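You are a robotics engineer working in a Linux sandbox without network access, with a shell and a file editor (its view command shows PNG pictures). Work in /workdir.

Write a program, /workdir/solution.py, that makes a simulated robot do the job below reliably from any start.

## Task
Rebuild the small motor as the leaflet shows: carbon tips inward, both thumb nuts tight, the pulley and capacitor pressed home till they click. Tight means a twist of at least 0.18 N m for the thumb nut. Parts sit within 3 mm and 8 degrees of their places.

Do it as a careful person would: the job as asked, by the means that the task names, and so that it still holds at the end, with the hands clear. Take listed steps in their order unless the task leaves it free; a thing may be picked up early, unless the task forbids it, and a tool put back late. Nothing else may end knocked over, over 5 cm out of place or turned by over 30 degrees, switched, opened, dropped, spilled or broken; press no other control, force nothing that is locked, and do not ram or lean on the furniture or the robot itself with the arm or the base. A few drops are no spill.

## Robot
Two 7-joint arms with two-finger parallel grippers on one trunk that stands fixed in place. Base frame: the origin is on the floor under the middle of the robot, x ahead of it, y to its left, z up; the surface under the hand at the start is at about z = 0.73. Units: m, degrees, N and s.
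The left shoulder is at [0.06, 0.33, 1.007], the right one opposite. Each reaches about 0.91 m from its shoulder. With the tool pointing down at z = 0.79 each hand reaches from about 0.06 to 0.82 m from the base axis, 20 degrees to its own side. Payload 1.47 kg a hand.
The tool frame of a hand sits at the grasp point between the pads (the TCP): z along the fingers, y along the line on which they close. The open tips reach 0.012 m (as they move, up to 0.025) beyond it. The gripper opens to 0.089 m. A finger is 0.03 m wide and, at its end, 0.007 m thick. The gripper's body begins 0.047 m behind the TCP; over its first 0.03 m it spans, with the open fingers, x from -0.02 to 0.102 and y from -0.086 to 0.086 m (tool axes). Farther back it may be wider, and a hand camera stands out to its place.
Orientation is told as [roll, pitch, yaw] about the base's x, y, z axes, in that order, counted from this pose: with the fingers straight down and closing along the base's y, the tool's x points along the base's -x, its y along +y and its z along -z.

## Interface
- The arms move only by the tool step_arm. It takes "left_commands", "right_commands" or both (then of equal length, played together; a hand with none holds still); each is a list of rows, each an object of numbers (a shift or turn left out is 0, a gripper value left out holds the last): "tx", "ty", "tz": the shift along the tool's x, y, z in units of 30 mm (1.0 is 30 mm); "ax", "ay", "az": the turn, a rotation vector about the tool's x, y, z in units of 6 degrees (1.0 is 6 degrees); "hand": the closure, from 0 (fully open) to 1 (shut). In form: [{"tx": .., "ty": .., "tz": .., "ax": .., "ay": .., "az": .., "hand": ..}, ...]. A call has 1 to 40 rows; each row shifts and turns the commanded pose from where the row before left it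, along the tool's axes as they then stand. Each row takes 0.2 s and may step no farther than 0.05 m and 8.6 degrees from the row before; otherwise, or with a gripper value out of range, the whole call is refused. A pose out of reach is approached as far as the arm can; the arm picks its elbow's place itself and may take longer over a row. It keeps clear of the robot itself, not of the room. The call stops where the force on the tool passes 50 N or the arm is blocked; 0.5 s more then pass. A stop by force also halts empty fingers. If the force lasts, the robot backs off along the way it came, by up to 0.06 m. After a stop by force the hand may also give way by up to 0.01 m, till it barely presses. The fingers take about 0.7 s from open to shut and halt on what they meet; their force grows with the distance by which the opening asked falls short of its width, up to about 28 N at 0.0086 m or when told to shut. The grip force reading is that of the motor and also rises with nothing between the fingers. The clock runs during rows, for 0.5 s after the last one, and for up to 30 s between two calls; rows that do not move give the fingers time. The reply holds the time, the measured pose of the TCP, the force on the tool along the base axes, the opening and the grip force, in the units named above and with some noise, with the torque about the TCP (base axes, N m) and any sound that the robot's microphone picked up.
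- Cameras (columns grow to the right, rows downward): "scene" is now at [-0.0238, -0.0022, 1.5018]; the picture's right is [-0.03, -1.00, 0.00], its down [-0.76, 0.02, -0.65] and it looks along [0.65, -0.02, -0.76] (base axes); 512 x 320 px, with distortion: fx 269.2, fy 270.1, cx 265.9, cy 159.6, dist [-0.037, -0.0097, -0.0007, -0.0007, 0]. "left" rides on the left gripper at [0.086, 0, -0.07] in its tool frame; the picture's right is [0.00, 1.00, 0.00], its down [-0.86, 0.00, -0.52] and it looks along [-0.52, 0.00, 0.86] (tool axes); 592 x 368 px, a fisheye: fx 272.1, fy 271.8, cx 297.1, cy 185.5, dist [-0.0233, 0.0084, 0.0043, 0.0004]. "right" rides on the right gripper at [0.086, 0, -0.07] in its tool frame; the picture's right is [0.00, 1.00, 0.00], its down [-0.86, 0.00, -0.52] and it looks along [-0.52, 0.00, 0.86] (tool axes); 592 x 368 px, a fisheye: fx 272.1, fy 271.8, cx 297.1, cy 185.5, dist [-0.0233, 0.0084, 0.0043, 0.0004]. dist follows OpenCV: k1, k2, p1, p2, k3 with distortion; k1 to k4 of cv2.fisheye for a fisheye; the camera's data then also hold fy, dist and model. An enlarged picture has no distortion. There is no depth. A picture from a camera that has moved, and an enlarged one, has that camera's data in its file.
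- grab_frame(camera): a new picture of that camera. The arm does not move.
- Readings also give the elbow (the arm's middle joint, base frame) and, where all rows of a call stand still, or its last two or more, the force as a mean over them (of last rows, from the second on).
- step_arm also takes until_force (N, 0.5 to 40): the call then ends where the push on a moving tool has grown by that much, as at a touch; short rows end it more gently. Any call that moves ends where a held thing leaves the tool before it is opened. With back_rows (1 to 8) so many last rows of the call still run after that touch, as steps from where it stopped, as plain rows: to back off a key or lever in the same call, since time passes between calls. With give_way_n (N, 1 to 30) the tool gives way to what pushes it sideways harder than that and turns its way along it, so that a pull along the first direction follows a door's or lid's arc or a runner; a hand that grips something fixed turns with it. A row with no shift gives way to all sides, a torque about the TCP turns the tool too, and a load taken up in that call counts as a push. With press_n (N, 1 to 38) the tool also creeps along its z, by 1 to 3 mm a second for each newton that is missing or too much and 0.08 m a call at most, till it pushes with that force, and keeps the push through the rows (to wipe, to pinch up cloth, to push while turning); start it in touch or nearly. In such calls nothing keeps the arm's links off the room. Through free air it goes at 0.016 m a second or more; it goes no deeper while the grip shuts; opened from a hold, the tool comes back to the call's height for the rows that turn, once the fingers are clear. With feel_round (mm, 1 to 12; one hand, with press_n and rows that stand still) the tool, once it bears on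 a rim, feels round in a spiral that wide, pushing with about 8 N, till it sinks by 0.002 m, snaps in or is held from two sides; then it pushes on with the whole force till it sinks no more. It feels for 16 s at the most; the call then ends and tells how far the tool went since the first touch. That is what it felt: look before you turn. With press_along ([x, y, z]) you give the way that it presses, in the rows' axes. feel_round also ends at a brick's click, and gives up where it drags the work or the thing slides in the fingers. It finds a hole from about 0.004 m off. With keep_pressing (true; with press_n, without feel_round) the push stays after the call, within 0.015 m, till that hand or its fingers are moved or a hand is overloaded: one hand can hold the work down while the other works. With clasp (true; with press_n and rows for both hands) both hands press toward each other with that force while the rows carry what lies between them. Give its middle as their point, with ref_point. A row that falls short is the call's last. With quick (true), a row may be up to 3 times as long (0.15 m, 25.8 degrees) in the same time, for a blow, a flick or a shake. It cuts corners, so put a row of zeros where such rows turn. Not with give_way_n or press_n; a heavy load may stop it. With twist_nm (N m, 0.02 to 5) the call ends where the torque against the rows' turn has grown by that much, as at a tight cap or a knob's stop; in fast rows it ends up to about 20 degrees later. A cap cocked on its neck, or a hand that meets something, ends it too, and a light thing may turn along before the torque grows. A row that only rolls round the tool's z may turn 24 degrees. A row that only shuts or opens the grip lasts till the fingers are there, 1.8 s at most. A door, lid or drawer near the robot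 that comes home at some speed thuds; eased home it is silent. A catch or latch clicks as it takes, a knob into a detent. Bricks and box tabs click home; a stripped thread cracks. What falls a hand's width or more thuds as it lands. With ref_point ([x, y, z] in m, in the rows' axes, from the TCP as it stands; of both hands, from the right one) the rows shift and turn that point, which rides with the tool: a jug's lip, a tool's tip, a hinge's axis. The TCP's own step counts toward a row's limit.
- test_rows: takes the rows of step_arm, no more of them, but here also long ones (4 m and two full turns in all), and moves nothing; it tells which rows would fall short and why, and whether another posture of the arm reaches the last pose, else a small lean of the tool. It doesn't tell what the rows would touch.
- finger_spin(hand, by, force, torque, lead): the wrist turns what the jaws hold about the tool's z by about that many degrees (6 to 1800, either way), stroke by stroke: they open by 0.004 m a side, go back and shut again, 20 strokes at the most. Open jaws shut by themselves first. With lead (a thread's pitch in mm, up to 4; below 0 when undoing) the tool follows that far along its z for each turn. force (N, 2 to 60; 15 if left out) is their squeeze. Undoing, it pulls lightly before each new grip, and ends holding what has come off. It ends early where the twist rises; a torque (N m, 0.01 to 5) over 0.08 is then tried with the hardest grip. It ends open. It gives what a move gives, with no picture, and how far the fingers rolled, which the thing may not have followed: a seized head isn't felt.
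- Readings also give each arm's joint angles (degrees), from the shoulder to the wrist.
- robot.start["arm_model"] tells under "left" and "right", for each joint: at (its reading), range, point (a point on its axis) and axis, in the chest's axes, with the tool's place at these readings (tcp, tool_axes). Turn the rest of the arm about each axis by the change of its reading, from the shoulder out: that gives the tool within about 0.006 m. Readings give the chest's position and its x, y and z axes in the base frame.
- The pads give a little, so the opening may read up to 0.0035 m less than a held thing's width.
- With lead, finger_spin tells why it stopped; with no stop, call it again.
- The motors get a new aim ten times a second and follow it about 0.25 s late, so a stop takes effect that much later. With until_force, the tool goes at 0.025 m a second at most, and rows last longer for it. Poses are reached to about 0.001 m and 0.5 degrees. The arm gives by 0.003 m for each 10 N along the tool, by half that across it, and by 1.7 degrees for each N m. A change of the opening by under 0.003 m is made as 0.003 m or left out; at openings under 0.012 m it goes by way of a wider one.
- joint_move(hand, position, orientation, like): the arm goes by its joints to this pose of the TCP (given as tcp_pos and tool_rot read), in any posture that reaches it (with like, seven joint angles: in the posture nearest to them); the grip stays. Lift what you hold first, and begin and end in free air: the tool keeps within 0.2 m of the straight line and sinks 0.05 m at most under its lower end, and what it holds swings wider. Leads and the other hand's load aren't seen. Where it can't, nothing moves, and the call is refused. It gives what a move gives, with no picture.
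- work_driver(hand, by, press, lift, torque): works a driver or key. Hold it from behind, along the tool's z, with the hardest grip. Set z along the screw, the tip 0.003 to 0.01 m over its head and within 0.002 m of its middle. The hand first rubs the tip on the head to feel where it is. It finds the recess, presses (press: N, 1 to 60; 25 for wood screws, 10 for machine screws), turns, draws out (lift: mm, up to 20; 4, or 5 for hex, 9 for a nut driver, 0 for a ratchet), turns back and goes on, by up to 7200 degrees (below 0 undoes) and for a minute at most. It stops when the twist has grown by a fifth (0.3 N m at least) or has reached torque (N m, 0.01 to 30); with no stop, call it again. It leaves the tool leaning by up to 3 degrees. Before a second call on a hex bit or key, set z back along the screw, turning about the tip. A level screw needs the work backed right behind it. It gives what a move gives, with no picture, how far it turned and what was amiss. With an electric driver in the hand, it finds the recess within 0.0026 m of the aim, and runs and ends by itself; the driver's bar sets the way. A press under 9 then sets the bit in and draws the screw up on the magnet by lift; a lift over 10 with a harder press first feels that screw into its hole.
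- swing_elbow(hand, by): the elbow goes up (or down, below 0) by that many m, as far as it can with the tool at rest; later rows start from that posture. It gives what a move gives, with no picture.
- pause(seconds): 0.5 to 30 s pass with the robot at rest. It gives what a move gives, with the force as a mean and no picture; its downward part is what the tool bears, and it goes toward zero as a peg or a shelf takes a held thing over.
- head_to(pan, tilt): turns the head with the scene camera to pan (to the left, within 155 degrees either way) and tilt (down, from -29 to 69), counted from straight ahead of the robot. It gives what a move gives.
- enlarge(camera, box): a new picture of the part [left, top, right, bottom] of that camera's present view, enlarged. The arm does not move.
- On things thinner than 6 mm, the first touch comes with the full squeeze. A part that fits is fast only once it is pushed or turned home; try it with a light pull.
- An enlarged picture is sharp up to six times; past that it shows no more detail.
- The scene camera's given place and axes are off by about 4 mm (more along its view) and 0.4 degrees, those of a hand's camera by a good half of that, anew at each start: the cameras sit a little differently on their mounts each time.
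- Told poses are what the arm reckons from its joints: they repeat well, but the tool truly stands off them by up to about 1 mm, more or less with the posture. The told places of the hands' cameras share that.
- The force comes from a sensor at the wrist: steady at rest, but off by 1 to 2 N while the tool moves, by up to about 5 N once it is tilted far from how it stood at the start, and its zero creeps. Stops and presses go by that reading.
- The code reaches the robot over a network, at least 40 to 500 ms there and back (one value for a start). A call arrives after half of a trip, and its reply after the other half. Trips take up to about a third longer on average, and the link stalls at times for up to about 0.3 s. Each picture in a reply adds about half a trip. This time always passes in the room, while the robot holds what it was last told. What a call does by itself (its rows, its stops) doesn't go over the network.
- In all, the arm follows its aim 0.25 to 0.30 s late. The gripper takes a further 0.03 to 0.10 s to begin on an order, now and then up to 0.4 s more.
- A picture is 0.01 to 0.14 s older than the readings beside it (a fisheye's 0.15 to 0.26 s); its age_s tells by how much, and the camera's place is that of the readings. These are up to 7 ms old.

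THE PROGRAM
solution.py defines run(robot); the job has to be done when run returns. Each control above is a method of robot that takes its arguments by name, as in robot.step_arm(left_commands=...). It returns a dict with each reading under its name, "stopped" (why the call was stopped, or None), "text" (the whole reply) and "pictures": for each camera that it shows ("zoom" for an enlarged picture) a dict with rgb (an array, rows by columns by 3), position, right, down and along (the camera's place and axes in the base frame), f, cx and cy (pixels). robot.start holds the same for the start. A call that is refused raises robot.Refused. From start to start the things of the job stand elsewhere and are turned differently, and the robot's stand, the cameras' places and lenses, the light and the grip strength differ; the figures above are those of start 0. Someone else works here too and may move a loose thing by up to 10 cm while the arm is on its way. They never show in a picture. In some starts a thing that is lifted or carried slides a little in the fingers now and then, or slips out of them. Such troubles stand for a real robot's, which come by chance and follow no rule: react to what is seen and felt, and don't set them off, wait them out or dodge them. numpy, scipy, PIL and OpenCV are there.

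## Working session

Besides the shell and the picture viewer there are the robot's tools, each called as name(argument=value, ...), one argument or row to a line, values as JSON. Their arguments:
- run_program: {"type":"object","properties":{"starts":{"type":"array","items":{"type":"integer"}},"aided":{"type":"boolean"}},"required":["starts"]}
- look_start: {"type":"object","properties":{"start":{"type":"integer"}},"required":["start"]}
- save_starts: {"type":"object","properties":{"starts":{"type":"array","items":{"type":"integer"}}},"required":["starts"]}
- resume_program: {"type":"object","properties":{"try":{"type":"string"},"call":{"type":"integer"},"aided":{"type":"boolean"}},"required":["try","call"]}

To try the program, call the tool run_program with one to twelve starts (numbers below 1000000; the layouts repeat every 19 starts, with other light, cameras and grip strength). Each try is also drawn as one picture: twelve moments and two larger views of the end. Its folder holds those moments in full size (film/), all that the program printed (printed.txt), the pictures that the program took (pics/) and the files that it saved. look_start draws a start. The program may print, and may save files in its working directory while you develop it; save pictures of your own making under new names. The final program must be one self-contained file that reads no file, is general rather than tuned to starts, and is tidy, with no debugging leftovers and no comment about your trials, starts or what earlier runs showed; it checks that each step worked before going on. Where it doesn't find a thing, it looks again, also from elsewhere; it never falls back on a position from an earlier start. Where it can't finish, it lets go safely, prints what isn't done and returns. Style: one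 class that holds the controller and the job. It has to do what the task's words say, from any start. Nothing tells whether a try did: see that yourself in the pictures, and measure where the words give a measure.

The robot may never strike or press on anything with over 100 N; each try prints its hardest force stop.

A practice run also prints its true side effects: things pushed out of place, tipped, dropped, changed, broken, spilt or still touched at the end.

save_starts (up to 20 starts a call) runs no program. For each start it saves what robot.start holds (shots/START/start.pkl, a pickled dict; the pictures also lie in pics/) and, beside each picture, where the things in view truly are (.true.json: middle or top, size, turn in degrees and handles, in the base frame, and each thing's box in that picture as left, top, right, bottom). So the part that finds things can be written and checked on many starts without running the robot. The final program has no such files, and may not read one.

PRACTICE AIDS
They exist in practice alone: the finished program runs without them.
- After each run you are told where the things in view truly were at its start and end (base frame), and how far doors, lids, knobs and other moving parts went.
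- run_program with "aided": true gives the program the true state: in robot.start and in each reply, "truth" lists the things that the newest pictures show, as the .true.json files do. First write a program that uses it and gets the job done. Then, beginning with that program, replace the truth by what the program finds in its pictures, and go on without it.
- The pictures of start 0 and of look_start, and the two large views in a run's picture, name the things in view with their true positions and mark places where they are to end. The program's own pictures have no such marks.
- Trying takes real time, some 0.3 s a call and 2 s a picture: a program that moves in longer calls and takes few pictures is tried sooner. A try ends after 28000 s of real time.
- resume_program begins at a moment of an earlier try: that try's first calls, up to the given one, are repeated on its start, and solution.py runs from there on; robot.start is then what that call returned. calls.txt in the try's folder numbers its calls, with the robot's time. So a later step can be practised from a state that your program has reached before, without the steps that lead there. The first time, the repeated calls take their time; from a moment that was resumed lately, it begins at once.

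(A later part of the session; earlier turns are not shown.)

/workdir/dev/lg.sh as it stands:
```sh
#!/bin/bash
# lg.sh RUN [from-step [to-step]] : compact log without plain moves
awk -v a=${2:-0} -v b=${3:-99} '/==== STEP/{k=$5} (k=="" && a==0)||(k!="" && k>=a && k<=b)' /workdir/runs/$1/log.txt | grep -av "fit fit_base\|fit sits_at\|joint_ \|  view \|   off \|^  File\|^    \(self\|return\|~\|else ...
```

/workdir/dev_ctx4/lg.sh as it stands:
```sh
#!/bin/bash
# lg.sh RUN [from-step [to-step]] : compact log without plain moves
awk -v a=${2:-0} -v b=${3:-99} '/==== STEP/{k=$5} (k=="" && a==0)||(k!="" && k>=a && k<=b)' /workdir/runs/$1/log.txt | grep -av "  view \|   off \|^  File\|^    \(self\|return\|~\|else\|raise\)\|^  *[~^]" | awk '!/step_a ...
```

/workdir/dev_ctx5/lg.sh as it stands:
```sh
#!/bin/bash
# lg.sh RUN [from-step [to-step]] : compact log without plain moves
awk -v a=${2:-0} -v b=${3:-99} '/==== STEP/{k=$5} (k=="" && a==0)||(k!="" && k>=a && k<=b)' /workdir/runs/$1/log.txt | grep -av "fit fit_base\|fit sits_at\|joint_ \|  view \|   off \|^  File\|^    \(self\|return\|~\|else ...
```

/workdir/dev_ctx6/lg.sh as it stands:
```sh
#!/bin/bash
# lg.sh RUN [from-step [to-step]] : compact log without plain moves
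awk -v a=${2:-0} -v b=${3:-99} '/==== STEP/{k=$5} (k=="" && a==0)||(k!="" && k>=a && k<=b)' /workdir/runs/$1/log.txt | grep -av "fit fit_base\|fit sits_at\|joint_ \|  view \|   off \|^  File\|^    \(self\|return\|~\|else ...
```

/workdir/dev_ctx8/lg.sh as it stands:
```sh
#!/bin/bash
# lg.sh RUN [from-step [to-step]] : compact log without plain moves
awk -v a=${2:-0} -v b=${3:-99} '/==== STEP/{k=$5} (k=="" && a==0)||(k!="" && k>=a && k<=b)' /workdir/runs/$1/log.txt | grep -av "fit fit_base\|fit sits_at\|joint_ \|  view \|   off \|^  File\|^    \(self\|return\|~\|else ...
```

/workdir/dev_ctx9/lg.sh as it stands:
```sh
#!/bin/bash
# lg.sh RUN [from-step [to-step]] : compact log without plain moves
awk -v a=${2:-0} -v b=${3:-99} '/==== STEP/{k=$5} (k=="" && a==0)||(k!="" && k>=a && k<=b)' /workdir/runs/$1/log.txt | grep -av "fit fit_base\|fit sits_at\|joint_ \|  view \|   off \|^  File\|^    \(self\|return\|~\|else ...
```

run_program(
  starts=[90,91,93,78],
  aided=true,
)

```text
start 90: the program ran to its end; ended at 228 s after 134 calls; force stops 0; side effects: none; picture: runs/028_start90/film.png
truly, at the start (base frame, m): ball bearing middle [0.698, 0.216, 0.743], turned 180.0 degrees; ball bearing middle [0.607, -0.176, 0.743], turned -29.0 degrees; brush plate middle [0.587, 0.307, 0.751], turned -90.0 degrees; brush holder middle [0.652, 0.399, 0.738], turned 91.0 degrees; brush holder middle [0.521, 0.21, 0.747], turned 75.0 degrees; spacer sleeve middle [0.504, 0.17, 0.754], turned 146.0 degrees; spacer sleeve middle [0.67, 0.119, 0.754], turned 54.0 degrees; spacer sleeve middle [0.511, -0.2, 0.754], turned -157.0 degrees; spacer sleeve middle [0.562, -0.408, 0.745], turned -163.0 degrees; small stator middle [0.753, 0.428, 0.753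], turned -95.0 degrees; wound rotor middle [0.813, -0.271, 0.8], turned 177.0 degrees; cooling fan middle [0.728, -0.332, 0.748], turned -90.0 degrees; bearing bracket middle [0.648, -0.298, 0.753], turned -90.0 degrees; washer middle [0.591, -0.233, 0.748], turned -90.0 degrees; washer middle [0.591, -0.283, 0.748], turned -90.0 degrees; thumb nut middle [0.523, -0.161, 0.747], turned 11.0 degrees
truly, at the end (base frame, m): ball bearing middle [0.698, 0.216, 0.743], turned 180.0 degrees; ball bearing middle [0.607, -0.176, 0.743], turned -29.0 degrees; brush plate middle [0.587, 0.307, 0.751], turned -90.0 degrees; brush holder middle [0.652, 0.399, 0.738], turned 91.0 degrees; brush holder middle [0.521, 0.21, 0.747], turned 75.0 degrees; spacer sleeve middle [0.504, 0.17, 0.754], turned 146.0 degrees; spacer sleeve middle [0.67, 0.119, 0.754], turned 54.0 degrees; spacer sleeve middle [0.511, -0.2, 0.754], turned -157.0 degrees; spacer sleeve middle [0.562, -0.408, 0.745], turned -163.0 degrees; small stator middle [0.753, 0.428, 0.753], turned -95.0 degrees; wound rotor middle [0.813, -0.271, 0.8], turned 177.0 degrees; cooling fan middle [0.728, -0.332, 0.748], turned -90.0 degrees; bearing bracket middle [0.648, -0.298, 0.753], turned -90.0 degrees; washer middle [0.591, -0.233, 0.748], turned -90.0 degrees; washer middle [0.591, -0.283, 0.748], turned -90.0 degrees; thumb nut middle [0.523, -0.161, 0.747], turned 11.0 degrees
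[15] the motor's base and the boards are not to be seen
[27] the motor's base and the boards are not to be seen
[39] the motor's base and the boards are not to be seen
[51] the motor's base and the boards are not to be seen
[63] the motor's base and the boards are not to be seen
[75] the motor's base and the boards are not to be seen
[87] the motor's base and the boards are not to be seen
[99] the motor's base and the boards are not to be seen
[111] the motor's base and the boards are not to be seen
[133] the left camera does not make out the base
Not done, because the left camera does not make out the base. Still to fit: bearing, plate, holder, holder, sleeve, sleeve, stator, rotor, sleeve, sleeve, fan, bracket, washer, washer, bearing, nut, nut, capacitor, pulley.
built 0 t 228.2 calls 134 cpu 33

start 91: the program ran to its end; ended at 1804 s after 825 calls; force stops 1, the hardest at 50 N; side effects: none; picture: runs/028_start91/film.png
truly, at the start (base frame, m): ball bearing middle [0.418, 0.158, 0.743], turned -161.0 degrees; ball bearing middle [0.45, -0.247, 0.743], turned 95.0 degrees; brush plate middle [0.49, 0.27, 0.751], turned -90.0 degrees; brush holder middle [0.483, 0.053, 0.738], turned -76.0 degrees; brush holder middle [0.436, 0.05, 0.738], turned 3.0 degrees; spacer sleeve middle [0.557, 0.053, 0.745], turned 51.0 degrees; spacer sleeve middle [0.39, 0.223, 0.745], turned 174.0 degrees; spacer sleeve middle [0.443, -0.204, 0.754], turned 123.0 degrees; spacer sleeve middle [0.598, -0.269, 0.754], turned 117.0 degrees; small stator middle [0.763, 0.271, 0.753], turned 151.0 degrees; wound rotor middle [0.671, -0.26, 0.809], turned -66.0 degrees; cooling fan middle [0.629, -0.379, 0.748], turned -94.0 degrees; bearing bracket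 middle [0.552, -0.338, 0.753], turned -94.0 degrees; washer middle [0.5, -0.269, 0.748], turned -94.0 degrees; washer middle [0.496, -0.319, 0.748], turned -94.0 degrees; thumb nut middle [0.414, -0.376, 0.747], turned -150.0 degrees
truly, at the end (base frame, m): ball bearing middle [0.53, -0.068, 0.748], turned 121.0 degrees; ball bearing middle [0.53, -0.068, 0.861], turned 166.0 degrees; brush plate middle [0.53, -0.069, 0.764], turned -105.0 degrees; brush holder middle [0.504, -0.061, 0.773], turned 74.0 degrees; brush holder middle [0.556, -0.075, 0.773], turned -106.0 degrees; spacer sleeve middle [0.52, -0.107, 0.78], turned 104.0 degrees; spacer sleeve middle [0.52, -0.107, 0.834], turned -135.0 degrees; spacer sleeve middle [0.541, -0.03, 0.78], turned 168.0 degrees; spacer sleeve middle [0.541, -0.03, 0.834], turned 114.0 degrees; small stator middle [0.531, -0.068, 0.807], turned 74.0 degrees; wound rotor middle [0.53, -0.068, 0.815], turned -49.0 degrees; cooling fan middle [0.53, -0.068, 0.839], turned -41.0 degrees; bearing bracket middle [0.53, -0.068, 0.855], turned -106.0 degrees; washer middle [0.541, -0.03, 0.858], turned -82.0 degrees; washer middle [0.52, -0.106, 0.858], turned -97.0 degrees; thumb nut middle [0.52, -0.106, 0.873], turned -109.0 degrees
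[408] the bearing does not lie as it did
[534] the nut does not go home
[663] the nut does not go home
[664] the right hand was stopped: stopped in row 3 (right hand): the held thing left the tool; the commanded pose is now the measured one
[674] the nut is not where it was
[690] the right hand was stopped: stopped in row 3 (right hand): the force on the tool passed its limit at 50 N (the readings are from after the stop); the commanded pose is now the measured one
[700] the nut is not where it was
[713] the right hand was stopped: stopped in row 3 (right hand): the held thing left the tool; the commanded pose is now the measured one
[732] the right hand was stopped: stopped in row 3 (right hand): the held thing left the tool; the commanded pose is now the measured one
[742] the nut is not where it was
[753] the left hand was stopped: stopped in row 3 (left hand): the held thing left the tool; the commanded pose is now the measured one
[772] the right hand was stopped: stopped in row 3 (right hand): the held thing left the tool; the commanded pose is now the measured one
[789] the left hand was stopped: stopped in row 3 (left hand): the held thing left the tool; the commanded pose is now the measured one
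[806] the left hand was stopped: stopped in row 3 (left hand): the held thing left the tool; the commanded pose is now the measured one
[823] the left hand was stopped: stopped in row 3 (left hand): the held thing left the tool; the commanded pose is now the measured one
Not done, because the left hand was stopped: stopped in row 3 (left hand): the held thing left the tool; the commanded pose is now the measured one. Still to fit: nut, capacitor, pulley.
built 16 t 1803.7 calls 825 cpu 432

start 93: the program ran to its end; ended at 1350 s after 460 calls; force stops 0; side effects: none; picture: runs/028_start93/film.png
truly, at the start (base frame, m): ball bearing middle [0.406, 0.288, 0.743], turned 29.0 degrees; ball bearing middle [0.552, -0.092, 0.743], turned -98.0 degrees; brush plate middle [0.461, 0.444, 0.751], turned -89.0 degrees; brush holder middle [0.386, 0.437, 0.747], turned -34.0 degrees; brush holder middle [0.563, 0.284, 0.747], turned -116.0 degrees; spacer sleeve middle [0.576, 0.213, 0.745], turned 159.0 degrees; spacer sleeve middle [0.532, 0.447, 0.754], turned -129.0 degrees; spacer sleeve middle [0.507, -0.112, 0.754], turned 83.0 degrees; spacer sleeve middle [0.449, -0.303, 0.754], turned 167.0 degrees; small stator middle [0.641, 0.47, 0.762], turned -148.0 degrees; wound rotor middle [0.639, -0.102, 0.809], turned 47.0 degrees; cooling fan middle [0.644, -0.263, 0.748], turned -86.0 degrees; bearing bracket middle [0.557, -0.208, 0.753], turned 87.0 degrees; washer middle [0.499, -0.175, 0.748], turned -86.0 degrees; washer middle [0.503, -0.224, 0.748], turned -86.0 degrees; thumb nut middle [0.449, -0.16, 0.747], turned -115.0 degrees
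truly, at the end (base frame, m): ball bearing middle [0.555, 0.1, 0.861], turned 14.0 degrees; ball bearing middle [0.555, 0.1, 0.748], turned -78.0 degrees; brush plate middle [0.555, 0.1, 0.764], turned -90.0 degrees; brush holder middle [0.582, 0.1, 0.773], turned -90.0 degrees; brush holder middle [0.527, 0.1, 0.773], turned 90.0 degrees; spacer sleeve middle [0.555, 0.14, 0.78], turned 154.0 degrees; spacer sleeve middle [0.555, 0.14, 0.834], turned 150.0 degrees; spacer sleeve middle [0.555, 0.06, 0.78], turned 98.0 degrees; spacer sleeve middle [0.555, 0.06, 0.834], turned -105.0 degrees; small stator middle [0.555, 0.1, 0.807], turned 90.0 degrees; wound rotor middle [0.555, 0.1, 0.815], turned 78.0 degrees; cooling fan middle [0.555, 0.1, 0.839], turned -15.0 degrees; bearing bracket middle [0.555, 0.1, 0.855], turned 90.0 degrees; washer middle [0.555, 0.14, 0.858], turned -67.0 degrees; washer middle [0.555, 0.06, 0.858], turned 66.0 degrees; thumb nut middle [0.555, 0.14, 0.867], turned -154.0 degrees
[355] the left hand was stopped: stopped in row 8 (left hand): the held thing left the tool; the commanded pose is now the measured one
[447] joint_move was refused: it found no way there; nothing moved
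built 19 t 1350.4 calls 460 cpu 307

start 78: the program ran to its end; ended at 1444 s after 575 calls; force stops 0; side effects: none; picture: runs/028_start78/film.png
truly, at the start (base frame, m): ball bearing middle [0.514, 0.328, 0.743], turned -154.0 degrees; ball bearing middle [0.557, -0.02, 0.743], turned 66.0 degrees; brush plate middle [0.484, 0.442, 0.751], turned -83.0 degrees; brush holder middle [0.393, 0.445, 0.746], turned 97.0 degrees; brush holder middle [0.467, 0.355, 0.747], turned -176.0 degrees; spacer sleeve middle [0.522, 0.28, 0.754], turned 165.0 degrees; spacer sleeve middle [0.419, 0.368, 0.754], turned 67.0 degrees; spacer sleeve middle [0.427, -0.04, 0.754], turned -55.0 degrees; spacer sleeve middle [0.493, -0.256, 0.754], turned 62.0 degrees; small stator middle [0.619, 0.542, 0.758], turned 33.0 degrees; wound rotor middle [0.668, -0.28, 0.8], turned 14.0 degrees; cooling fan middle [0.632, -0.199, 0.748], turned -89.0 degrees; bearing bracket middle [0.551, -0.166, 0.753], turned -89.0 degrees; washer middle [0.493, -0.102, 0.748], turned -89.0 degrees; washer middle [0.494, -0.152, 0.748], turned -89.0 degrees; thumb nut middle [0.447, -0.102, 0.747], turned -89.0 degrees
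truly, at the end (base frame, m): ball bearing middle [0.533, 0.162, 0.861], turned -149.0 degrees; ball bearing middle [0.534, 0.162, 0.748], turned 85.0 degrees; brush plate middle [0.534, 0.161, 0.764], turned -73.0 degrees; brush holder middle [0.508, 0.153, 0.773], turned 107.0 degrees; brush holder middle [0.559, 0.17, 0.773], turned -73.0 degrees; spacer sleeve middle [0.522, 0.2, 0.834], turned 110.0 degrees; spacer sleeve middle [0.545, 0.124, 0.834], turned 40.0 degrees; spacer sleeve middle [0.522, 0.2, 0.78], turned -36.0 degrees; spacer sleeve middle [0.545, 0.123, 0.78], turned 63.0 degrees; small stator middle [0.533, 0.162, 0.807], turned -73.0 degrees; wound rotor middle [0.534, 0.162, 0.815], turned 79.0 degrees; cooling fan middle [0.534, 0.162, 0.839], turned -13.0 degrees; bearing bracket middle [0.534, 0.162, 0.855], turned -73.0 degrees; washer middle [0.545, 0.124, 0.858], turned -52.0 degrees; washer middle [0.522, 0.201, 0.858], turned -52.0 degrees; thumb nut middle [0.522, 0.2, 0.873], turned -61.0 degrees
[317] the fingers did not close on the washer
[402] the nut has slipped out of the fingers
[411] the nut is not where it was
[421] the left hand was stopped: stopped in row 3 (left hand): the held thing left the tool; the commanded pose is now the measured one
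[431] the nut is not where it was
[442] the left hand was stopped: stopped in row 3 (left hand): the held thing left the tool; the commanded pose is now the measured one
[459] the left hand was stopped: stopped in row 3 (left hand): the held thing left the tool; the commanded pose is now the measured one
[468] the nut is not where it was
[478] the left hand was stopped: stopped in row 3 (left hand): the held thing left the tool; the commanded pose is now the measured one
[495] the left hand was stopped: stopped in row 3 (left hand): the held thing left the tool; the commanded pose is now the measured one
[514] the left hand was stopped: stopped in row 3 (left hand): the held thing left the tool; the commanded pose is now the measured one
[523] the nut is not where it was
[535] the left hand was stopped: stopped in row 3 (left hand): the held thing left the tool; the commanded pose is now the measured one
[553] the left hand was stopped: stopped in row 3 (left hand): the held thing left the tool; the commanded pose is now the measured one
[562] the nut is not where it was
[573] the left hand was stopped: stopped in row 3 (left hand): the held thing left the tool; the commanded pose is now the measured one
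Not done, because the left hand was stopped: stopped in row 3 (left hand): the held thing left the tool; the commanded pose is now the measured one. Still to fit: nut, nut, capacitor, pulley.
built 15 t 1443.8 calls 575 cpu 512
```

```bash
cd /workdir; awk '{n=substr($1,2)+0} n>=378 && n<=425' runs/028_start78/log.txt | grep -av "   off \|fit sits_at\|view scene\|  plan " | cut -c1-215 | head -80; grep -a "fit fit_base" runs/028_start78/log.txt | awk '{print $1,$8,$9,$10,$11}' | sed 's/z\[.*//' | uniq -w5 | awk 'NR%6==0' | tr '\n' ';'
```

```text
[378 984]   step_a l 3  [554.4 189.7 907.8] F [ 0.2  0.3 -0.7] M [-0.02  0.02 -0.02] w24.8 
[379 984]   view left [247. 185. 350. 288.] close_up
[379 984]     held sup0.88 sc1.15
[379 984]     sight nut [0.5 0.7 0.3] [-0.3  1.8  0. ] ERR[-1.4 -0.4 -0.2] tilt 0.3/0
[380 986]   step_a l 2  [553.5 190.8 907.7] F [ 0.2  0.3 -1. ] M [-0.02  0.   -0.02] w24.8 
[381 988]   step_a l 12 {'until_force': 6} [554.4 190.5 900.2] F [ 3.2 -1.6 -1.7] M [-0.05 -0.08 -0.02] w24.8  stopped in row 9 (left hand): FORCE
[381 988]     SHORT 8.1 gate 9.6 end -2.0 dF [ 3.  -1.9 -0.7]
[382 990]   step_a l 3  [553.4 191.  907.8] F [ 0.2  0.2 -0.6] M [-0.02  0.01 -0.01] w24.8 
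[383 990]   view left [247. 184. 351. 288.] close_up
[383 990]     held sup0.90 sc1.17
[383 990]     sight nut [1.8 0.8 0.5] [-0.3  2.3  0. ] ERR[-0.7 -1.1  0.6] tilt 0.6/0
[384 992]   step_a l 2  [554.5 190.2 907.9] F [ 0.1  0.3 -0.7] M [-0.03 -0.01 -0.01] w24.8 
[385 993]   step_a l 2  [554.4 189.  907.7] F [ 0.2  0.1 -0.9] M [ 0.    0.02 -0.01] w24.8 
[386 994]   step_a l 2  [555.3 189.1 908.5] F [ 0.1  0.  -0.4] M [ 0.01  0.   -0.01] w24.8 
[387 997]   step_a l 12 {'until_force': 6} [554.6 189.9 900.5] F [0.2 0.  0.1] M [ 0.02  0.05 -0.01] w24.8  stopped in row 9 (left hand): FORCE
[387 997]     SHORT 8.2 gate 9.6 end -2.0 dF [0.1 0.  0.5]
[388 998]   step_a l 3  [555.5 189.9 908.5] F [ 0.6  0.  -0.6] M [ 0.01  0.06 -0.02] w24.8 
[389 998]   view left [247. 182. 351. 286.] close_up
[389 998]     held sup0.89 sc1.15
[389 998]     sight nut [2.3 0.8 0.7] [-0.4  2.9  0. ] ERR[-0.3 -1.2  1.1] tilt 0.5/0
[390 1000]   step_a l 2  [553.2 189.7 907.8] F [-0.1  0.2 -0.7] M [-0.02 -0.02 -0.01] w24.8 
[391 1002]   step_a l 12 {'until_force': 6} [554.2 190.1 901.1] F [ 3.5  0.1 -0.8] M [-0.02 -0.02  0.01] w24.8  stopped in row 7 (left hand): FORCE
[391 1002]     SHORT 8.6 gate 9.6 end -2.0 dF [ 3.6 -0.1 -0.1]
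[392 1003]   step_a l 3  [552.3 189.4 908.3] F [ 0.6  0.2 -0.6] M [-0.02  0.07 -0.02] w24.8 
[393 1003]   view left [247. 181. 351. 285.] close_up
[393 1003]     held sup0.91 sc1.18
[393 1003]     sight nut [3.1 0.6 0.7] [-0.5  4.   0. ] ERR[-0.  -2.   0.8] tilt 1.1/0
[394 1005]   step_a l 2  [554.  191.2 908.1] F [ 0.4  0.  -0.7] M [ 0.01  0.04 -0.01] w24.8 
[395 1006]   step_a l 2  [553.8 191.2 908.1] F [ 0.2  0.2 -0.8] M [-0.02  0.02  0.  ] w24.8 
[396 1007]   step_a l 2  [554.9 192.2 907.8] F [ 0.8  0.4 -0.8] M [-0.05  0.1   0.  ] w24.8 
[397 1010]   step_a l 12 {'until_force': 6} [553.8 190.6 902.3] F [ 0.9 -2.5 -0.4] M [ 0.08  0.04 -0.02] w24.8  stopped in row 8 (left hand): FORCE
[397 1010]     SHORT 9.7 gate 9.6 end -2.0 dF [ 0.1 -2.9  0.4]
[398 1011]   step_a l 3  [553.9 191.9 908.2] F [ 0.4 -0.1 -0.9] M [ 0.02  0.05 -0.01] w24.8 
[399 1011]   view left [247. 179. 351. 284.] close_up
[399 1011]     held sup0.90 sc1.18
[399 1011]     sight nut [2.3 1.1 3.6] [-0.8  5.   0. ] ERR[-0.8  0.3 -1.2] tilt 1.1/0
[400 1013]   step_a l 2  [552.9 191.6 911. ] F [ 0.3  0.2 -1. ] M [ 0.    0.03 -0.01] w24.8 
[401 1015]   step_a l 12 {'until_force': 6} [553.3 190.5 903.5] F [ 0.5 -2.9  0.2] M [-0.23  0.08 -0.03] w24.5  stopped in row 7 (left hand): FORCE
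[401 1015]     SHORT 8.1 gate 9.6 end -2.0 dF [ 0.2 -3.1  1.2]
[402 1017]   step_a l 3  [553.4 192.1 910.2] F [ 0.4  0.3 -0.3] M [-0.02  0.06 -0.01] w13.7 
[402 1017] !!!! SETBACK the nut has slipped out of the fingers
[402 1017] ==== STEP 15 nut call 402 recover
[403 1021]   step_a l 18  [ 328.2  579.6 1009.6] F [ 0.4  0.2 -0.5] M [-0.01  0.04 -0.01] w13.7 
[409 1021] PARTS 8s nut 1.07 [ 412 -165  747] up1.0; nut 0.67 [684 231 738] up1.0;
[410 1037]   step_a l 14  [679.3 444.  933. ] F [ 0.2  0.3 -0.5] M [-0.04 -0.03 -0.05] w13.7 
[411 1037]   view left [405. 133. 512. 240.] inspect
[411 1037]     locate sc0.04 sup0.01
[411 1037] !!!! SETBACK the nut is not where it was
[412 1043]   step_a l 7  [574.8 402.1 931.9] F [ 0.5 -0.1 -0.7] M [ 0.02  0.01 -0.02] w13.7 
[413 1043]   view left [430. 106. 580. 256.] register
[413 1043]     fit fit_base base sup0.85 sc1.08 [552.4 150.4 743. ] z[ 0.002 -0.     1.   ] yaw-89.7 d [-1.   0.6  1. ] [ 0.  -0.   0.4]
[413 1043] ==== STEP 15 nut call 413 
[414 1052]   step_a l 11  [684.  358.8 931.4] F [ 0.2  0.2 -0.3] M [-0.01  0.   -0.03] w13.7 
[415 1052]   view left [444. 113. 592. 261.] inspect
[415 1052]     note nut sc1.22 [554.1 191.7 873.1] z[-0.01  0.01  1.  ] ERR[0.1 0.7 0.1] tilt 0.9/0
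[416 1060]   step_a l 13  [553.8 192.4 934.4] F [ 0.6  0.2 -0.2] M [-0.02  0.08  0.  ] w34.9 
[417 1060]   view left [247. 147. 349. 249.] close_up
[417 1060]     note nut sc0.99 [553.1 190.7 871.9] z[-0.    0.03  1.  ] ERR[-0.9 -0.3 -1.1] tilt 1.4/0
[418 1064]   step_a l 2  [553.1 190.6 934.6] F [ 0.3  0.4 -0.3] M [-0.05  0.02 -0.01] w34.9 
[419 1066]   step_a l 9 {'until_force': 6} [553.1 191.  898. ] F [ 0.5  0.3 -0.4] M [-0.04  0.05 -0.01] w34.9 
[420 1067]   step_a l 1  [553.5 191.5 898.3] F [ 1.6  1.6 -0.2] M [-0.04  0.03 -0.01] w24.8 
[421 1069]   step_a l 5  [534.3 207.3 933.2] F [ 0.2  0.3 -0.4] M [-0.02  0.02 -0.01] w15.5  stopped in row 3 (left hand): the held thing left the tool; the commanded pose is now the measured one
[421 1069] !!!! SETBACK the left hand was stopped: stopped in row 3 (left hand): the held thing left the tool; the commanded pose is now the measured one
[421 1069] ==== STEP 15 nut call 421 recover
[422 1073]   step_a l 18  [ 329.8  580.2 1010.2] F [ 0.6  0.2 -0.2] M [-0.01  0.07 -0.01] w15.5 
[423 1075]   joint_ l 0 {'position': [0.33, 0.58, 1.01], 'orientation': [0.0, 0.0, -137.2237476947847], 'like': [-42.77625230521532, -20.885065723885113, 0.0, 129.87885483240336, 0.0, 71.00621089148174, 0.0]} [ 330.
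[95 [553.4 150.1 743.3] ;[147 [552.9 149.8 742.7] ;[193 [553.3 150. 742.6] ;[254 [553.3 150.1 743.4] ;[309 [553.4 149.9 742.2] ;[372 [553.4 149.8 742. ];[505 [547.7 153.5 743.4] ;[565 [537.9 169. 743.4] ;
```

```bash
cd /workdir && awk '{n=substr($1,2)+0} n>=362 && n<=378' runs/028_start78/log.txt | grep -av "   off \|fit sits_at\|view scene" | cut -c1-200 | head -40; echo; W=170 dev/lg.sh 028_start91 15 16 | grep -av "held sup\|until_force': 8" | head -100
```

```text
[362 949]   step_a l 13  [572.4 363.  930.2] F [ 0.4 -0.2 -0.1] M [ 0.03  0.04 -0.01] w34.9 
[363 949]   view left [403. 108. 564. 269.] register
[363 949]     fit fit_base base sup0.82 sc1.08 [553.  149.9 743. ] z[0.002 0.    1.   ] yaw-90.0 d [-0.2  0.1  1.1] [0.1 0.  0.3]
[363 949]     SITS True 2 ERR[-1.7 -0.1 -0.5] tilt 0.1/0
[363 949] ==== STEP 15 nut call 363 
[363 949]     plan nut 2.4 left w 25.6 [ 0.  0. 34.] yaw-240 lean2 roll-0 c0.6 l0.0 | yaw-225 lean-0 roll0 c0.0 l0.0 
[363 949]     plan nut 1.8 left w 25.6 [ 0.  0. 34.] yaw-233 lean-3 roll1 c0.1 l0.0 | yaw-225 lean-0 roll0 c0.0 l0.0 
[363 949]     plan nut 1.8 left w 25.6 [ 0.  0. 34.] yaw-233 lean-3 roll1 c0.1 l0.0 | yaw-225 lean-0 roll0 c0.0 l0.0 
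[364 957]   step_a l 12  [594.8  50.9 931.3] F [ 0.  -0.2 -0.4] M [ 0.   -0.03 -0.01] w34.9 
[365 957]   view left [409. 132. 517. 241.] inspect
[365 957]     note nut sc1.19 [ 446.1 -100.3  747. ] z[0. 0. 1.] ERR[-0.9  0.7 -0. ] tilt 0.0/0
[365 957]     plan nut 1.8 left w 25.6 [ 0.  0. 34.] yaw-240 lean0 roll0 c0.0 l0.0 | yaw-225 lean-0 roll0 c0.0 l0.0 
[366 964]   step_a l 13  [ 445.7 -100.6  808.2] F [ 0.3  0.  -0.3] M [ 0.01  0.02 -0.01] w34.9 
[367 964]   view left [246. 146. 347. 247.] close_up
[367 964]     note nut sc1.03 [ 446.3 -101.1  747. ] z[-0.  0.  1.] ERR[-0.7 -0.1 -0. ] tilt 0.0/0
[367 964]     plan nut 1.8 left w 25.6 [ 0.  0. 34.] yaw-240 lean0 roll-0 c0.0 l0.0 | yaw-225 lean-0 roll0 c0.0 l0.0 
[368 966]   step_a l 2  [ 446.6 -101.6  808. ] F [ 0.4 -0.1 -0.7] M [ 0.04  0.05 -0.02] w34.9 
[369 969]   step_a l 9 {'until_force': 6} [ 446.6 -101.3  773.7] F [ 0.2  0.1 -0.1] M [0.   0.02 0.  ] w34.9 
[370 970]   step_a l 1  [ 446.6 -101.2  773.7] F [ 0.4  0.2 -0.2] M [0.   0.02 0.  ] w25.6 
[371 974]   step_a l 16  [537.  207.3 928.3] F [ 0.3  0.1 -0.8] M [ 0.    0.03 -0.01] w25.6 
[372 974]   view left [252.   0. 434. 182.] register
[372 974]     fit fit_base base sup0.60 sc0.50 [553.4 149.8 742. ] z[ 0.003 -0.     1.   ] yaw-90.1 d [ 0.4 -0.2 -1. ] [ 0.   0.  -0.1]
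[372 974]     fit fit_base base sup0.51 sc0.41 [555.2 150.2 743. ] z[-0.002  0.003  1.   ] yaw-90.3 d [ 0.2  0.2 -0. ] [-0.1 -0.3 -0.4]
[372 974]     fit fit_base base sup0.57 sc0.49 [553.2 150.  742.3] z[-0.001  0.003  1.   ] yaw-90.1 d [ 2.2  0.  -0.7] [-0.2 -0.2 -0.2]
[372 974]     fit fit_base base sup0.58 sc0.49 [553.3 150.  742.3] z[-0.001  0.004  1.   ] yaw-90.1 d [ 0.2 -1.9 -0.7] [-0.2 -0.2 -0.2]
[372 974]     fit fit_base base sup0.59 sc0.50 [553.4 149.8 742. ] z[ 0.003 -0.     1.   ] yaw-90.1 d [ 0.4  1.8 -1.1] [ 0.   0.  -0.1]
[373 974]   view left [246. 185. 349. 289.] close_up
[373 974]     held sup0.93 sc1.17
[373 974]     sight nut [0.5 0.5 0.1] [-0.2  1.4 -0. ] ERR[-0.2 -0.2 -0.5] tilt 1.2/0
[374 978]   step_a l 2  [555.1 189.5 927.6] F [ 0.3  0.1 -0.9] M [-0.01  0.02  0.  ] w25.6 
[375 979]   step_a l 5 {'until_force': 8} [554.7 189.8 907. ] F [ 0.1  0.1 -0.5] M [-0.01 -0.01 -0.01] w25.6 
[376 980]   step_a l 2  [554.7 189.8 907.4] F [ 0.   0.1 -0.7] M [-0.01 -0.01 -0.01] w25.6 
[377 983]   step_a l 12 {'until_force': 6} [554.9 189.6 899.9] F [0.5 0.  0. ] M [0.03 0.03 0.  ] w24.8  stopped in row 7 (left hand): FORCE
[377 983]     SHORT 8.0 gate 9.6 end -2.0 dF [ 0.5 -0.1  0.7]
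[378 984]   step_a l 3  [554.4 189.7 907.8] F [ 0.2  0.3 -0.7] M [-0.02  0.02 -0.02] w24.8 

[478 995] ==== STEP 15 nut call 478 
[480 1003] note nut sc1.12 [419.6 -306.7 746.8] z[-0. -0. 1.] ERR[6.6 69.3 -0.2] tilt 0.0/0
[482 1010] note nut sc1.09 [419.6 -309.2 746.8] z[-0. -0. 1.] ERR[6.6 66.8 -0.2] tilt 0.0/0
[482 1010] plan nut 2.5 right w 25.6 [0. 0. 34.] yaw-178 lean0 roll-0 c0.7 l0.0 | yaw-135 lean-0 roll-0 c0.0 l0.0 
[484 1015] step_a r 9 {'until_force': 6} [419.7 -309.5 773.6] F [0.2 -0.2 -0.3]  w33.9 
[488 1020] sight nut [0.3 0.6 0.3] [-0.1 1.3 -0. ] ERR[124.9 348.1 151.4] tilt 1.3/0
[494 1029] step_a r 12 {'until_force': 6} [555.4 -9.3 899.6] F [1.2 2.4 -0.6]  w25.5 stopped in row 7 (right hand): FORCE
[494 1029] SHORT 8.7 gate 9.6 end -2.0 dF [1.4 2.8 0.1]
[496 1030] sight nut [0.5 0.8 0.2] [-0.3 3.8 0. ] ERR[141.7 364.9 132.1] tilt 2.3/0
[500 1037] step_a r 12 {'until_force': 6} [554.9 -9.3 900.3] F [0.3 0.1 0. ]  w25.2 stopped in row 7 (right hand): FORCE
[500 1037] SHORT 9.5 gate 9.6 end -2.0 dF [0.3 0.5 0.7]
[502 1038] sight nut [2.2 0.3 0.5] [-0. 5.1 -0. ] ERR[140.9 365.7 131.2] tilt 1.5/0
[504 1043] step_a r 12 {'until_force': 6} [555.2 -8.6 900.7] F [-0.2 0.1 0. ]  w24.8 stopped in row 6 (right hand): FORCE
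[504 1043] SHORT 9.5 gate 9.6 end -2.0 dF [0. 0.5 0.9]
[506 1044] sight nut [2.5 0.4 0.6] [0.1 6.6 -0. ] ERR[142.2 365.8 131.6] tilt 1.3/0
[510 1051] step_a r 12 {'until_force': 6} [555.4 -8.2 901.4] F [1.8 3.9 -3.1]  w24.8 stopped in row 7 (right hand): FORCE
[510 1051] SHORT 10.2 gate 9.6 end -2.0 dF [1.9 4.4 -2.4]
[512 1052] sight nut [3.1 0.7 0.7] [0.1 7.1 -0. ] ERR[142.6 363.9 133.2] tilt 0.7/0
[516 1058] step_a r 12 {'until_force': 6} [555.1 -8.4 901.9] F [3.1 2.5 -1.8]  w24.8 stopped in row 6 (right hand): FORCE
[516 1058] SHORT 10.5 gate 9.6 end -2.0 dF [3.2 2.9 -1. ]
[518 1059] sight nut [1.4 0.3 3.7] [0.4 8.5 -0.1] ERR[139.7 364.6 129.5] tilt 1.4/0
[522 1066] step_a r 12 {'until_force': 6} [554.6 -8.6 902. ] F [0.9 2. 0. ]  w24.8 stopped in row 8 (right hand): FORCE
[522 1066] SHORT 7.9 gate 9.6 end -2.0 dF [1.2 2.6 1.1]
[524 1068] sight nut [2. 0.6 4.6] [0.2 9.2 -0.1] ERR[139.6 363.2 131.3] tilt 0.6/0
[527 1074] step_a r 12 {'until_force': 6} [558.5 -6.3 903.8] F [-0.1 -0.1 -0.6]  w24.8 stopped in row 9 (right hand): FORCE
[527 1074] SHORT 8.8 gate 9.6 end -2.0 dF [0.3 0.4 0.5]
[529 1075] sight nut [2.2 0.7 4.1] [0.2 8.1 -0.1] ERR[143.8 366.9 132.6] tilt 1.2/0
[533 1081] step_a r 12 {'until_force': 6} [555.3 -8.2 903.5] F [-0.2 -0.3 -0.3]  w24.8 stopped in row 8 (right hand): FORCE
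[533 1081] SHORT 8.9 gate 9.6 end -2.0 dF [-0.1 0.2 0.5]
[534 1082] !!!! SETBACK the nut does not go home
[534 1082] ==== STEP 15 nut call 534 recover
[534 1082] spots [412. -73. 730.] [557. -533. 730.] [582. 182. 738.]
[536 1092] step_a r 16 {'until_force': 4} [556.1 -533.4 768.9] F [0.2 -0.5 0.5]  w24.8 stopped in row 14 (right hand): FORCE
[546 1099] PARTS 3s nut 1.06 [411 -377 747] up1.0; nut 1.00 [556 -534 738] up1.0;
[546 1099] ==== STEP 15 nut call 546 
[548 1108] note nut sc1.17 [560. -536.2 737.8] z[0. 0. 1.] ERR[147. -160.2 -9.2] tilt 0.0/0
[550 1113] note nut sc1.17 [560.5 -535. 737.8] z[0. 0. 1.] ERR[147.5 -159. -9.2] tilt 0.0/0
[550 1113] plan nut 1.8 right w 25.6 [0. 0. 34.] yaw-210 lean-0 roll0 c0.0 l0.0 | yaw-105 lean-0 roll-0 c0.1 l0.0 
[552 1117] step_a r 9 {'until_force': 6} [560.4 -534.7 763.7] F [0.3 -0.2 0.1]  w34.7 
[556 1123] sight nut [-1. -0.4 0.1] [0.3 0.6 -0. ] ERR[136.1 340. 150. ] tilt 0.5/0
[561 1130] step_a r 12 {'until_force': 6} [553.8 -7.9 899. ] F [0.5 2.1 -0.6]  w25.9 stopped in row 6 (right hand): FORCE
[561 1130] SHORT 8.9 gate 9.6 end -2.0 dF [0.3 2.4 -0.2]
[563 1131] sight nut [-0.5 -0.1 0.3] [0.1 1.8 -0. ] ERR[140.5 365.6 132.2] tilt 0.9/0
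[565 1136] step_a r 12 {'until_force': 6} [553.4 -8.6 899.6] F [1. 2.1 -0.6]  w25.5 stopped in row 7 (right hand): FORCE
[565 1136] SHORT 9.4 gate 9.6 end -2.0 dF [0.9 2.4 0.2]
[567 1137] sight nut [1.4 0.2 0.4] [0.1 4.3 -0. ] ERR[139.9 365.7 131.8] tilt 2.4/0
[571 1144] step_a r 12 {'until_force': 6} [553.3 -7.3 900.1] F [-0.4 0.1 0.2]  w25.5 stopped in row 8 (right hand): FORCE
[571 1144] SHORT 9.7 gate 9.6 end -2.0 dF [-0.3 0.3 1. ]
[573 1145] sight nut [1.7 -0. 0.4] [-0.1 6.4 0. ] ERR[139.9 367.2 131.9] tilt 2.1/0
[576 1150] step_a r 12 {'until_force': 6} [555.2 -9.1 902.1] F [0.2 0. -0.2]  w25.5 stopped in row 7 (right hand): FORCE
[576 1150] SHORT 11.7 gate 9.6 end -2.0 dF [0.5 0.3 0.8]
[578 1152] sight nut [1.7 0.1 0.5] [-0.1 6.3 0. ] ERR[140.8 365.3 132.2] tilt 0.4/0
[580 1155] step_a r 12 {'until_force': 6} [553.2 -7.9 900.5] F [0.2 0.1 0.2]  w24.8 stopped in row 7 (right hand): FORCE
[580 1155] SHORT 10.0 gate 9.6 end -2.0 dF [0.2 0.4 0.8]
[582 1156] sight nut [2.8 0.2 0.7] [0. 6.9 -0. ] ERR[138.9 366.7 131.9] tilt 0.9/0
[584 1160] step_a r 12 {'until_force': 6} [552.5 -12.3 902.8] F [-0.1 -0.4 0.4]  w24.8 stopped in row 6 (right hand): FORCE
[584 1160] SHORT 12.0 gate 9.6 end -2.0 dF [0.1 -0.3 1.2]
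[586 1161] sight nut [3.4 -0.3 0.7] [0. 7.3 0. ] ERR[138.6 363.4 131.9] tilt 0.3/0
[590 1167] step_a r 12 {'until_force': 6} [553.2 -7.6 900.7] F [-0.8 -0.1 -0.3]  w24.8 stopped in row 7 (right hand): FORCE
[590 1167] SHORT 9.8 gate 9.6 end -2.0 dF [-0.6 0.2 0.5]
[592 1168] sight nut [2. 0.2 3.2] [-0. 8.5 0. ] ERR[140.9 365.3 130.1] tilt 1.2/0
[596 1174] step_a r 12 {'until_force': 6} [553.5 -7.1 900.7] F [-0.3 -0.1 0.2]  w24.8 stopped in row 10 (right hand): FORCE
[596 1174] SHORT 7.5 gate 9.6 end -2.0 dF [-0.1 0.1 0.8]
[601 1241] finger r 0 {'by': 1800, 'force': 15, 'torque': 0.3, 'lead': 1.0} [553.5 -8.4 892.4] F [0.4 -0.3 -0.1]  w38.1 fingers rolled: 1100.0 strokes: 7 1100.0
[604 1304] finger r 0 {'by': 1800, 'force': 15, 'torque': 0.3, 'lead': 1.0} [553. -8.7 889.8] F [0.2 0.7 1.4]  w38.1 fingers rolled: 930.0 strokes: 6 930.0
[608 1339] finger r 0 {'by': 1800, 'force': 15, 'torque': 0.3, 'lead': 1.0} [553. -8.4 891.1] F [0.2 -0.2 0. ]  w38.1 fingers rolled: 163.0 strokes: 4 stopped: the twist 
[610 1342] ==== STEP 16 nut call 610 
[612 1347] note nut sc1.18 [415.1 -374.7 746.8] z[-0. -0. 1.] ERR[2.1 1.3 -0.2] tilt 0.0/0
[614 1352] note nut sc1.12 [414.4 -377.5 746.8] z[-0. 0. 1.] ERR[1.4 -1.5 -0.2] tilt 0.0/0
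[614 1352] plan nut 2.5 right w 25.6 [0. 0. 34.] yaw-199 lean0 roll-0 c0.8 l0.0 | yaw-134 lean-0 roll-0 c0.0 l0.0 
[616 1357] step_a r 9 {'until_force': 6} [413.5 -377. 773.3] F [0.2 -0.2 0. ]  w33.9 
[620 1362] sight nut [-0.9 0.5 0.1] [0. 0.5 0. ] ERR[0.3 0. -0.2] tilt 0.2/1
[624 1368] step_a r 12 {'until_force': 6} [554.7 -88.4 899.1] F [0.4 0. 0. ]  w25.5 stopped in row 7 (right hand): FORCE
[624 1368] SHORT 8.6 gate 9.6 end -2.0 dF [0.2 0. 0.6]
[626 1369] sight nut [-0.7 0.5 -0. ] [0. 3.3 0. ] ERR[0.1 0.1 -0.8] tilt 2.5/0
[630 1376] step_a r 12 {'until_force': 6} [553.4 -89. 901.2] F [0. 0.1 0. ]  w25.5 stopped in row 7 (right hand): FORCE
[630 1376] SHORT 10.9 gate 9.6 end -2.0 dF [0. 0.2 0.7]
[632 1377] sight nut [-0.6 0.5 -0. ] [-0.1 3.4 0. ] ERR[0.4 0.5 -0.4] tilt 0.2/2
[634 1381] step_a r 12 {'until_force': 6} [555.7 -87.8 899.2] F [-0.2 -0.3 -0.2]  w25.5 stopped in row 8 (right hand): FORCE
[634 1381] SHORT 8.9 gate 9.6 end -2.0 dF [0.1 0. 0.5]
[636 1382] sight nut [-0.5 0.3 0.1] [0.1 3.9 -0. ] ERR[0.8 0.6 -0.4] tilt 0.7/0
[640 1389] step_a r 12 {'until_force': 6} [555.2 -87.7 900.1] F [1.4 2.4 -2.7]  w25.5 stopped in row 6 (right hand): FORCE
[640 1389] SHORT 9.7 gate 9.6 end -2.0 dF [1.8 2.6 -2.1]
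[642 1390] sight nut [0.3 0.7 0.3] [-0.2 5.2 0. ] ERR[0.9 0.8 0.2] tilt 1.3/1
[646 1397] step_a r 12 {'until_force': 6} [554.4 -88.8 900.9] F [0.7 -1. 0.2]  w24.8 stopped in row 6 (right hand): FORCE
[646 1397] SHORT 10.2 gate 9.6 end -2.0 dF [0.8 -1.2 0.6]
[648 1398] sight nut [-0.2 0.1 -0. ] [-0.2 5.4 0. ] ERR[-0.4 -1.1 -1.7] tilt 0.4/0
[652 1404] step_a r 13 {'until_force': 6} [553.4 -89.5 901.4] F [1.7 1.5 -1.5]  w24.8 stopped in row 7 (right hand): FORCE
[652 1404] SHORT 11.1 gate 9.6 end -2.0 dF [1.9 1.5 -0.8]
[654 1405] sight nut [2.9 0.5 0.7] [-0.2 6.1 0. ] ERR[1.3 0.7 1.2] tilt 0.6/0
[656 1408] step_a r 12 {'until_force': 6} [555.9 -87.9 902. ] F [-0.3 -0.3 0.3]  w24.8 stopped in row 8 (right hand): FORCE
[656 1408] SHORT 10.7 gate 9.6 end -2.0 dF [0. 0. 1.1]
[658 1409] sight nut [2.5 0.5 0.7] [0. 2.6 0. ] ERR[2.2 1. 1.1] tilt 3.7/6
[662 1415] step_a r 12 {'until_force': 6} [552.5 -90.3 901.7] F [0. 0.4 -0.4]  w24.8 stopped in row 5 (right hand): FORCE
[662 1415] SHORT 10.5 gate 9.6 end -2.0 dF [0.1 0.6 0.2]
[663 1417] !!!! SETBACK the nut does not go home
[663 1417] ==== STEP 16 nut call 663 recover
[663 1417] spots [416. -52. 730.] [556. -532. 730.] [581. 183. 738.]
[664 1419] step_a r 18 [552.6 -129.3 942.5] F [0.2 -0.2 -0.2]  w15.0 stopped in row 3 (right hand): the held thing left the tool; the commanded pose is now the measured o
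[664 1419] !!!! SETBACK the right hand was stopped: stopped in row 3 (right hand): the held thing left the tool; the commanded pose is now the measured one
```

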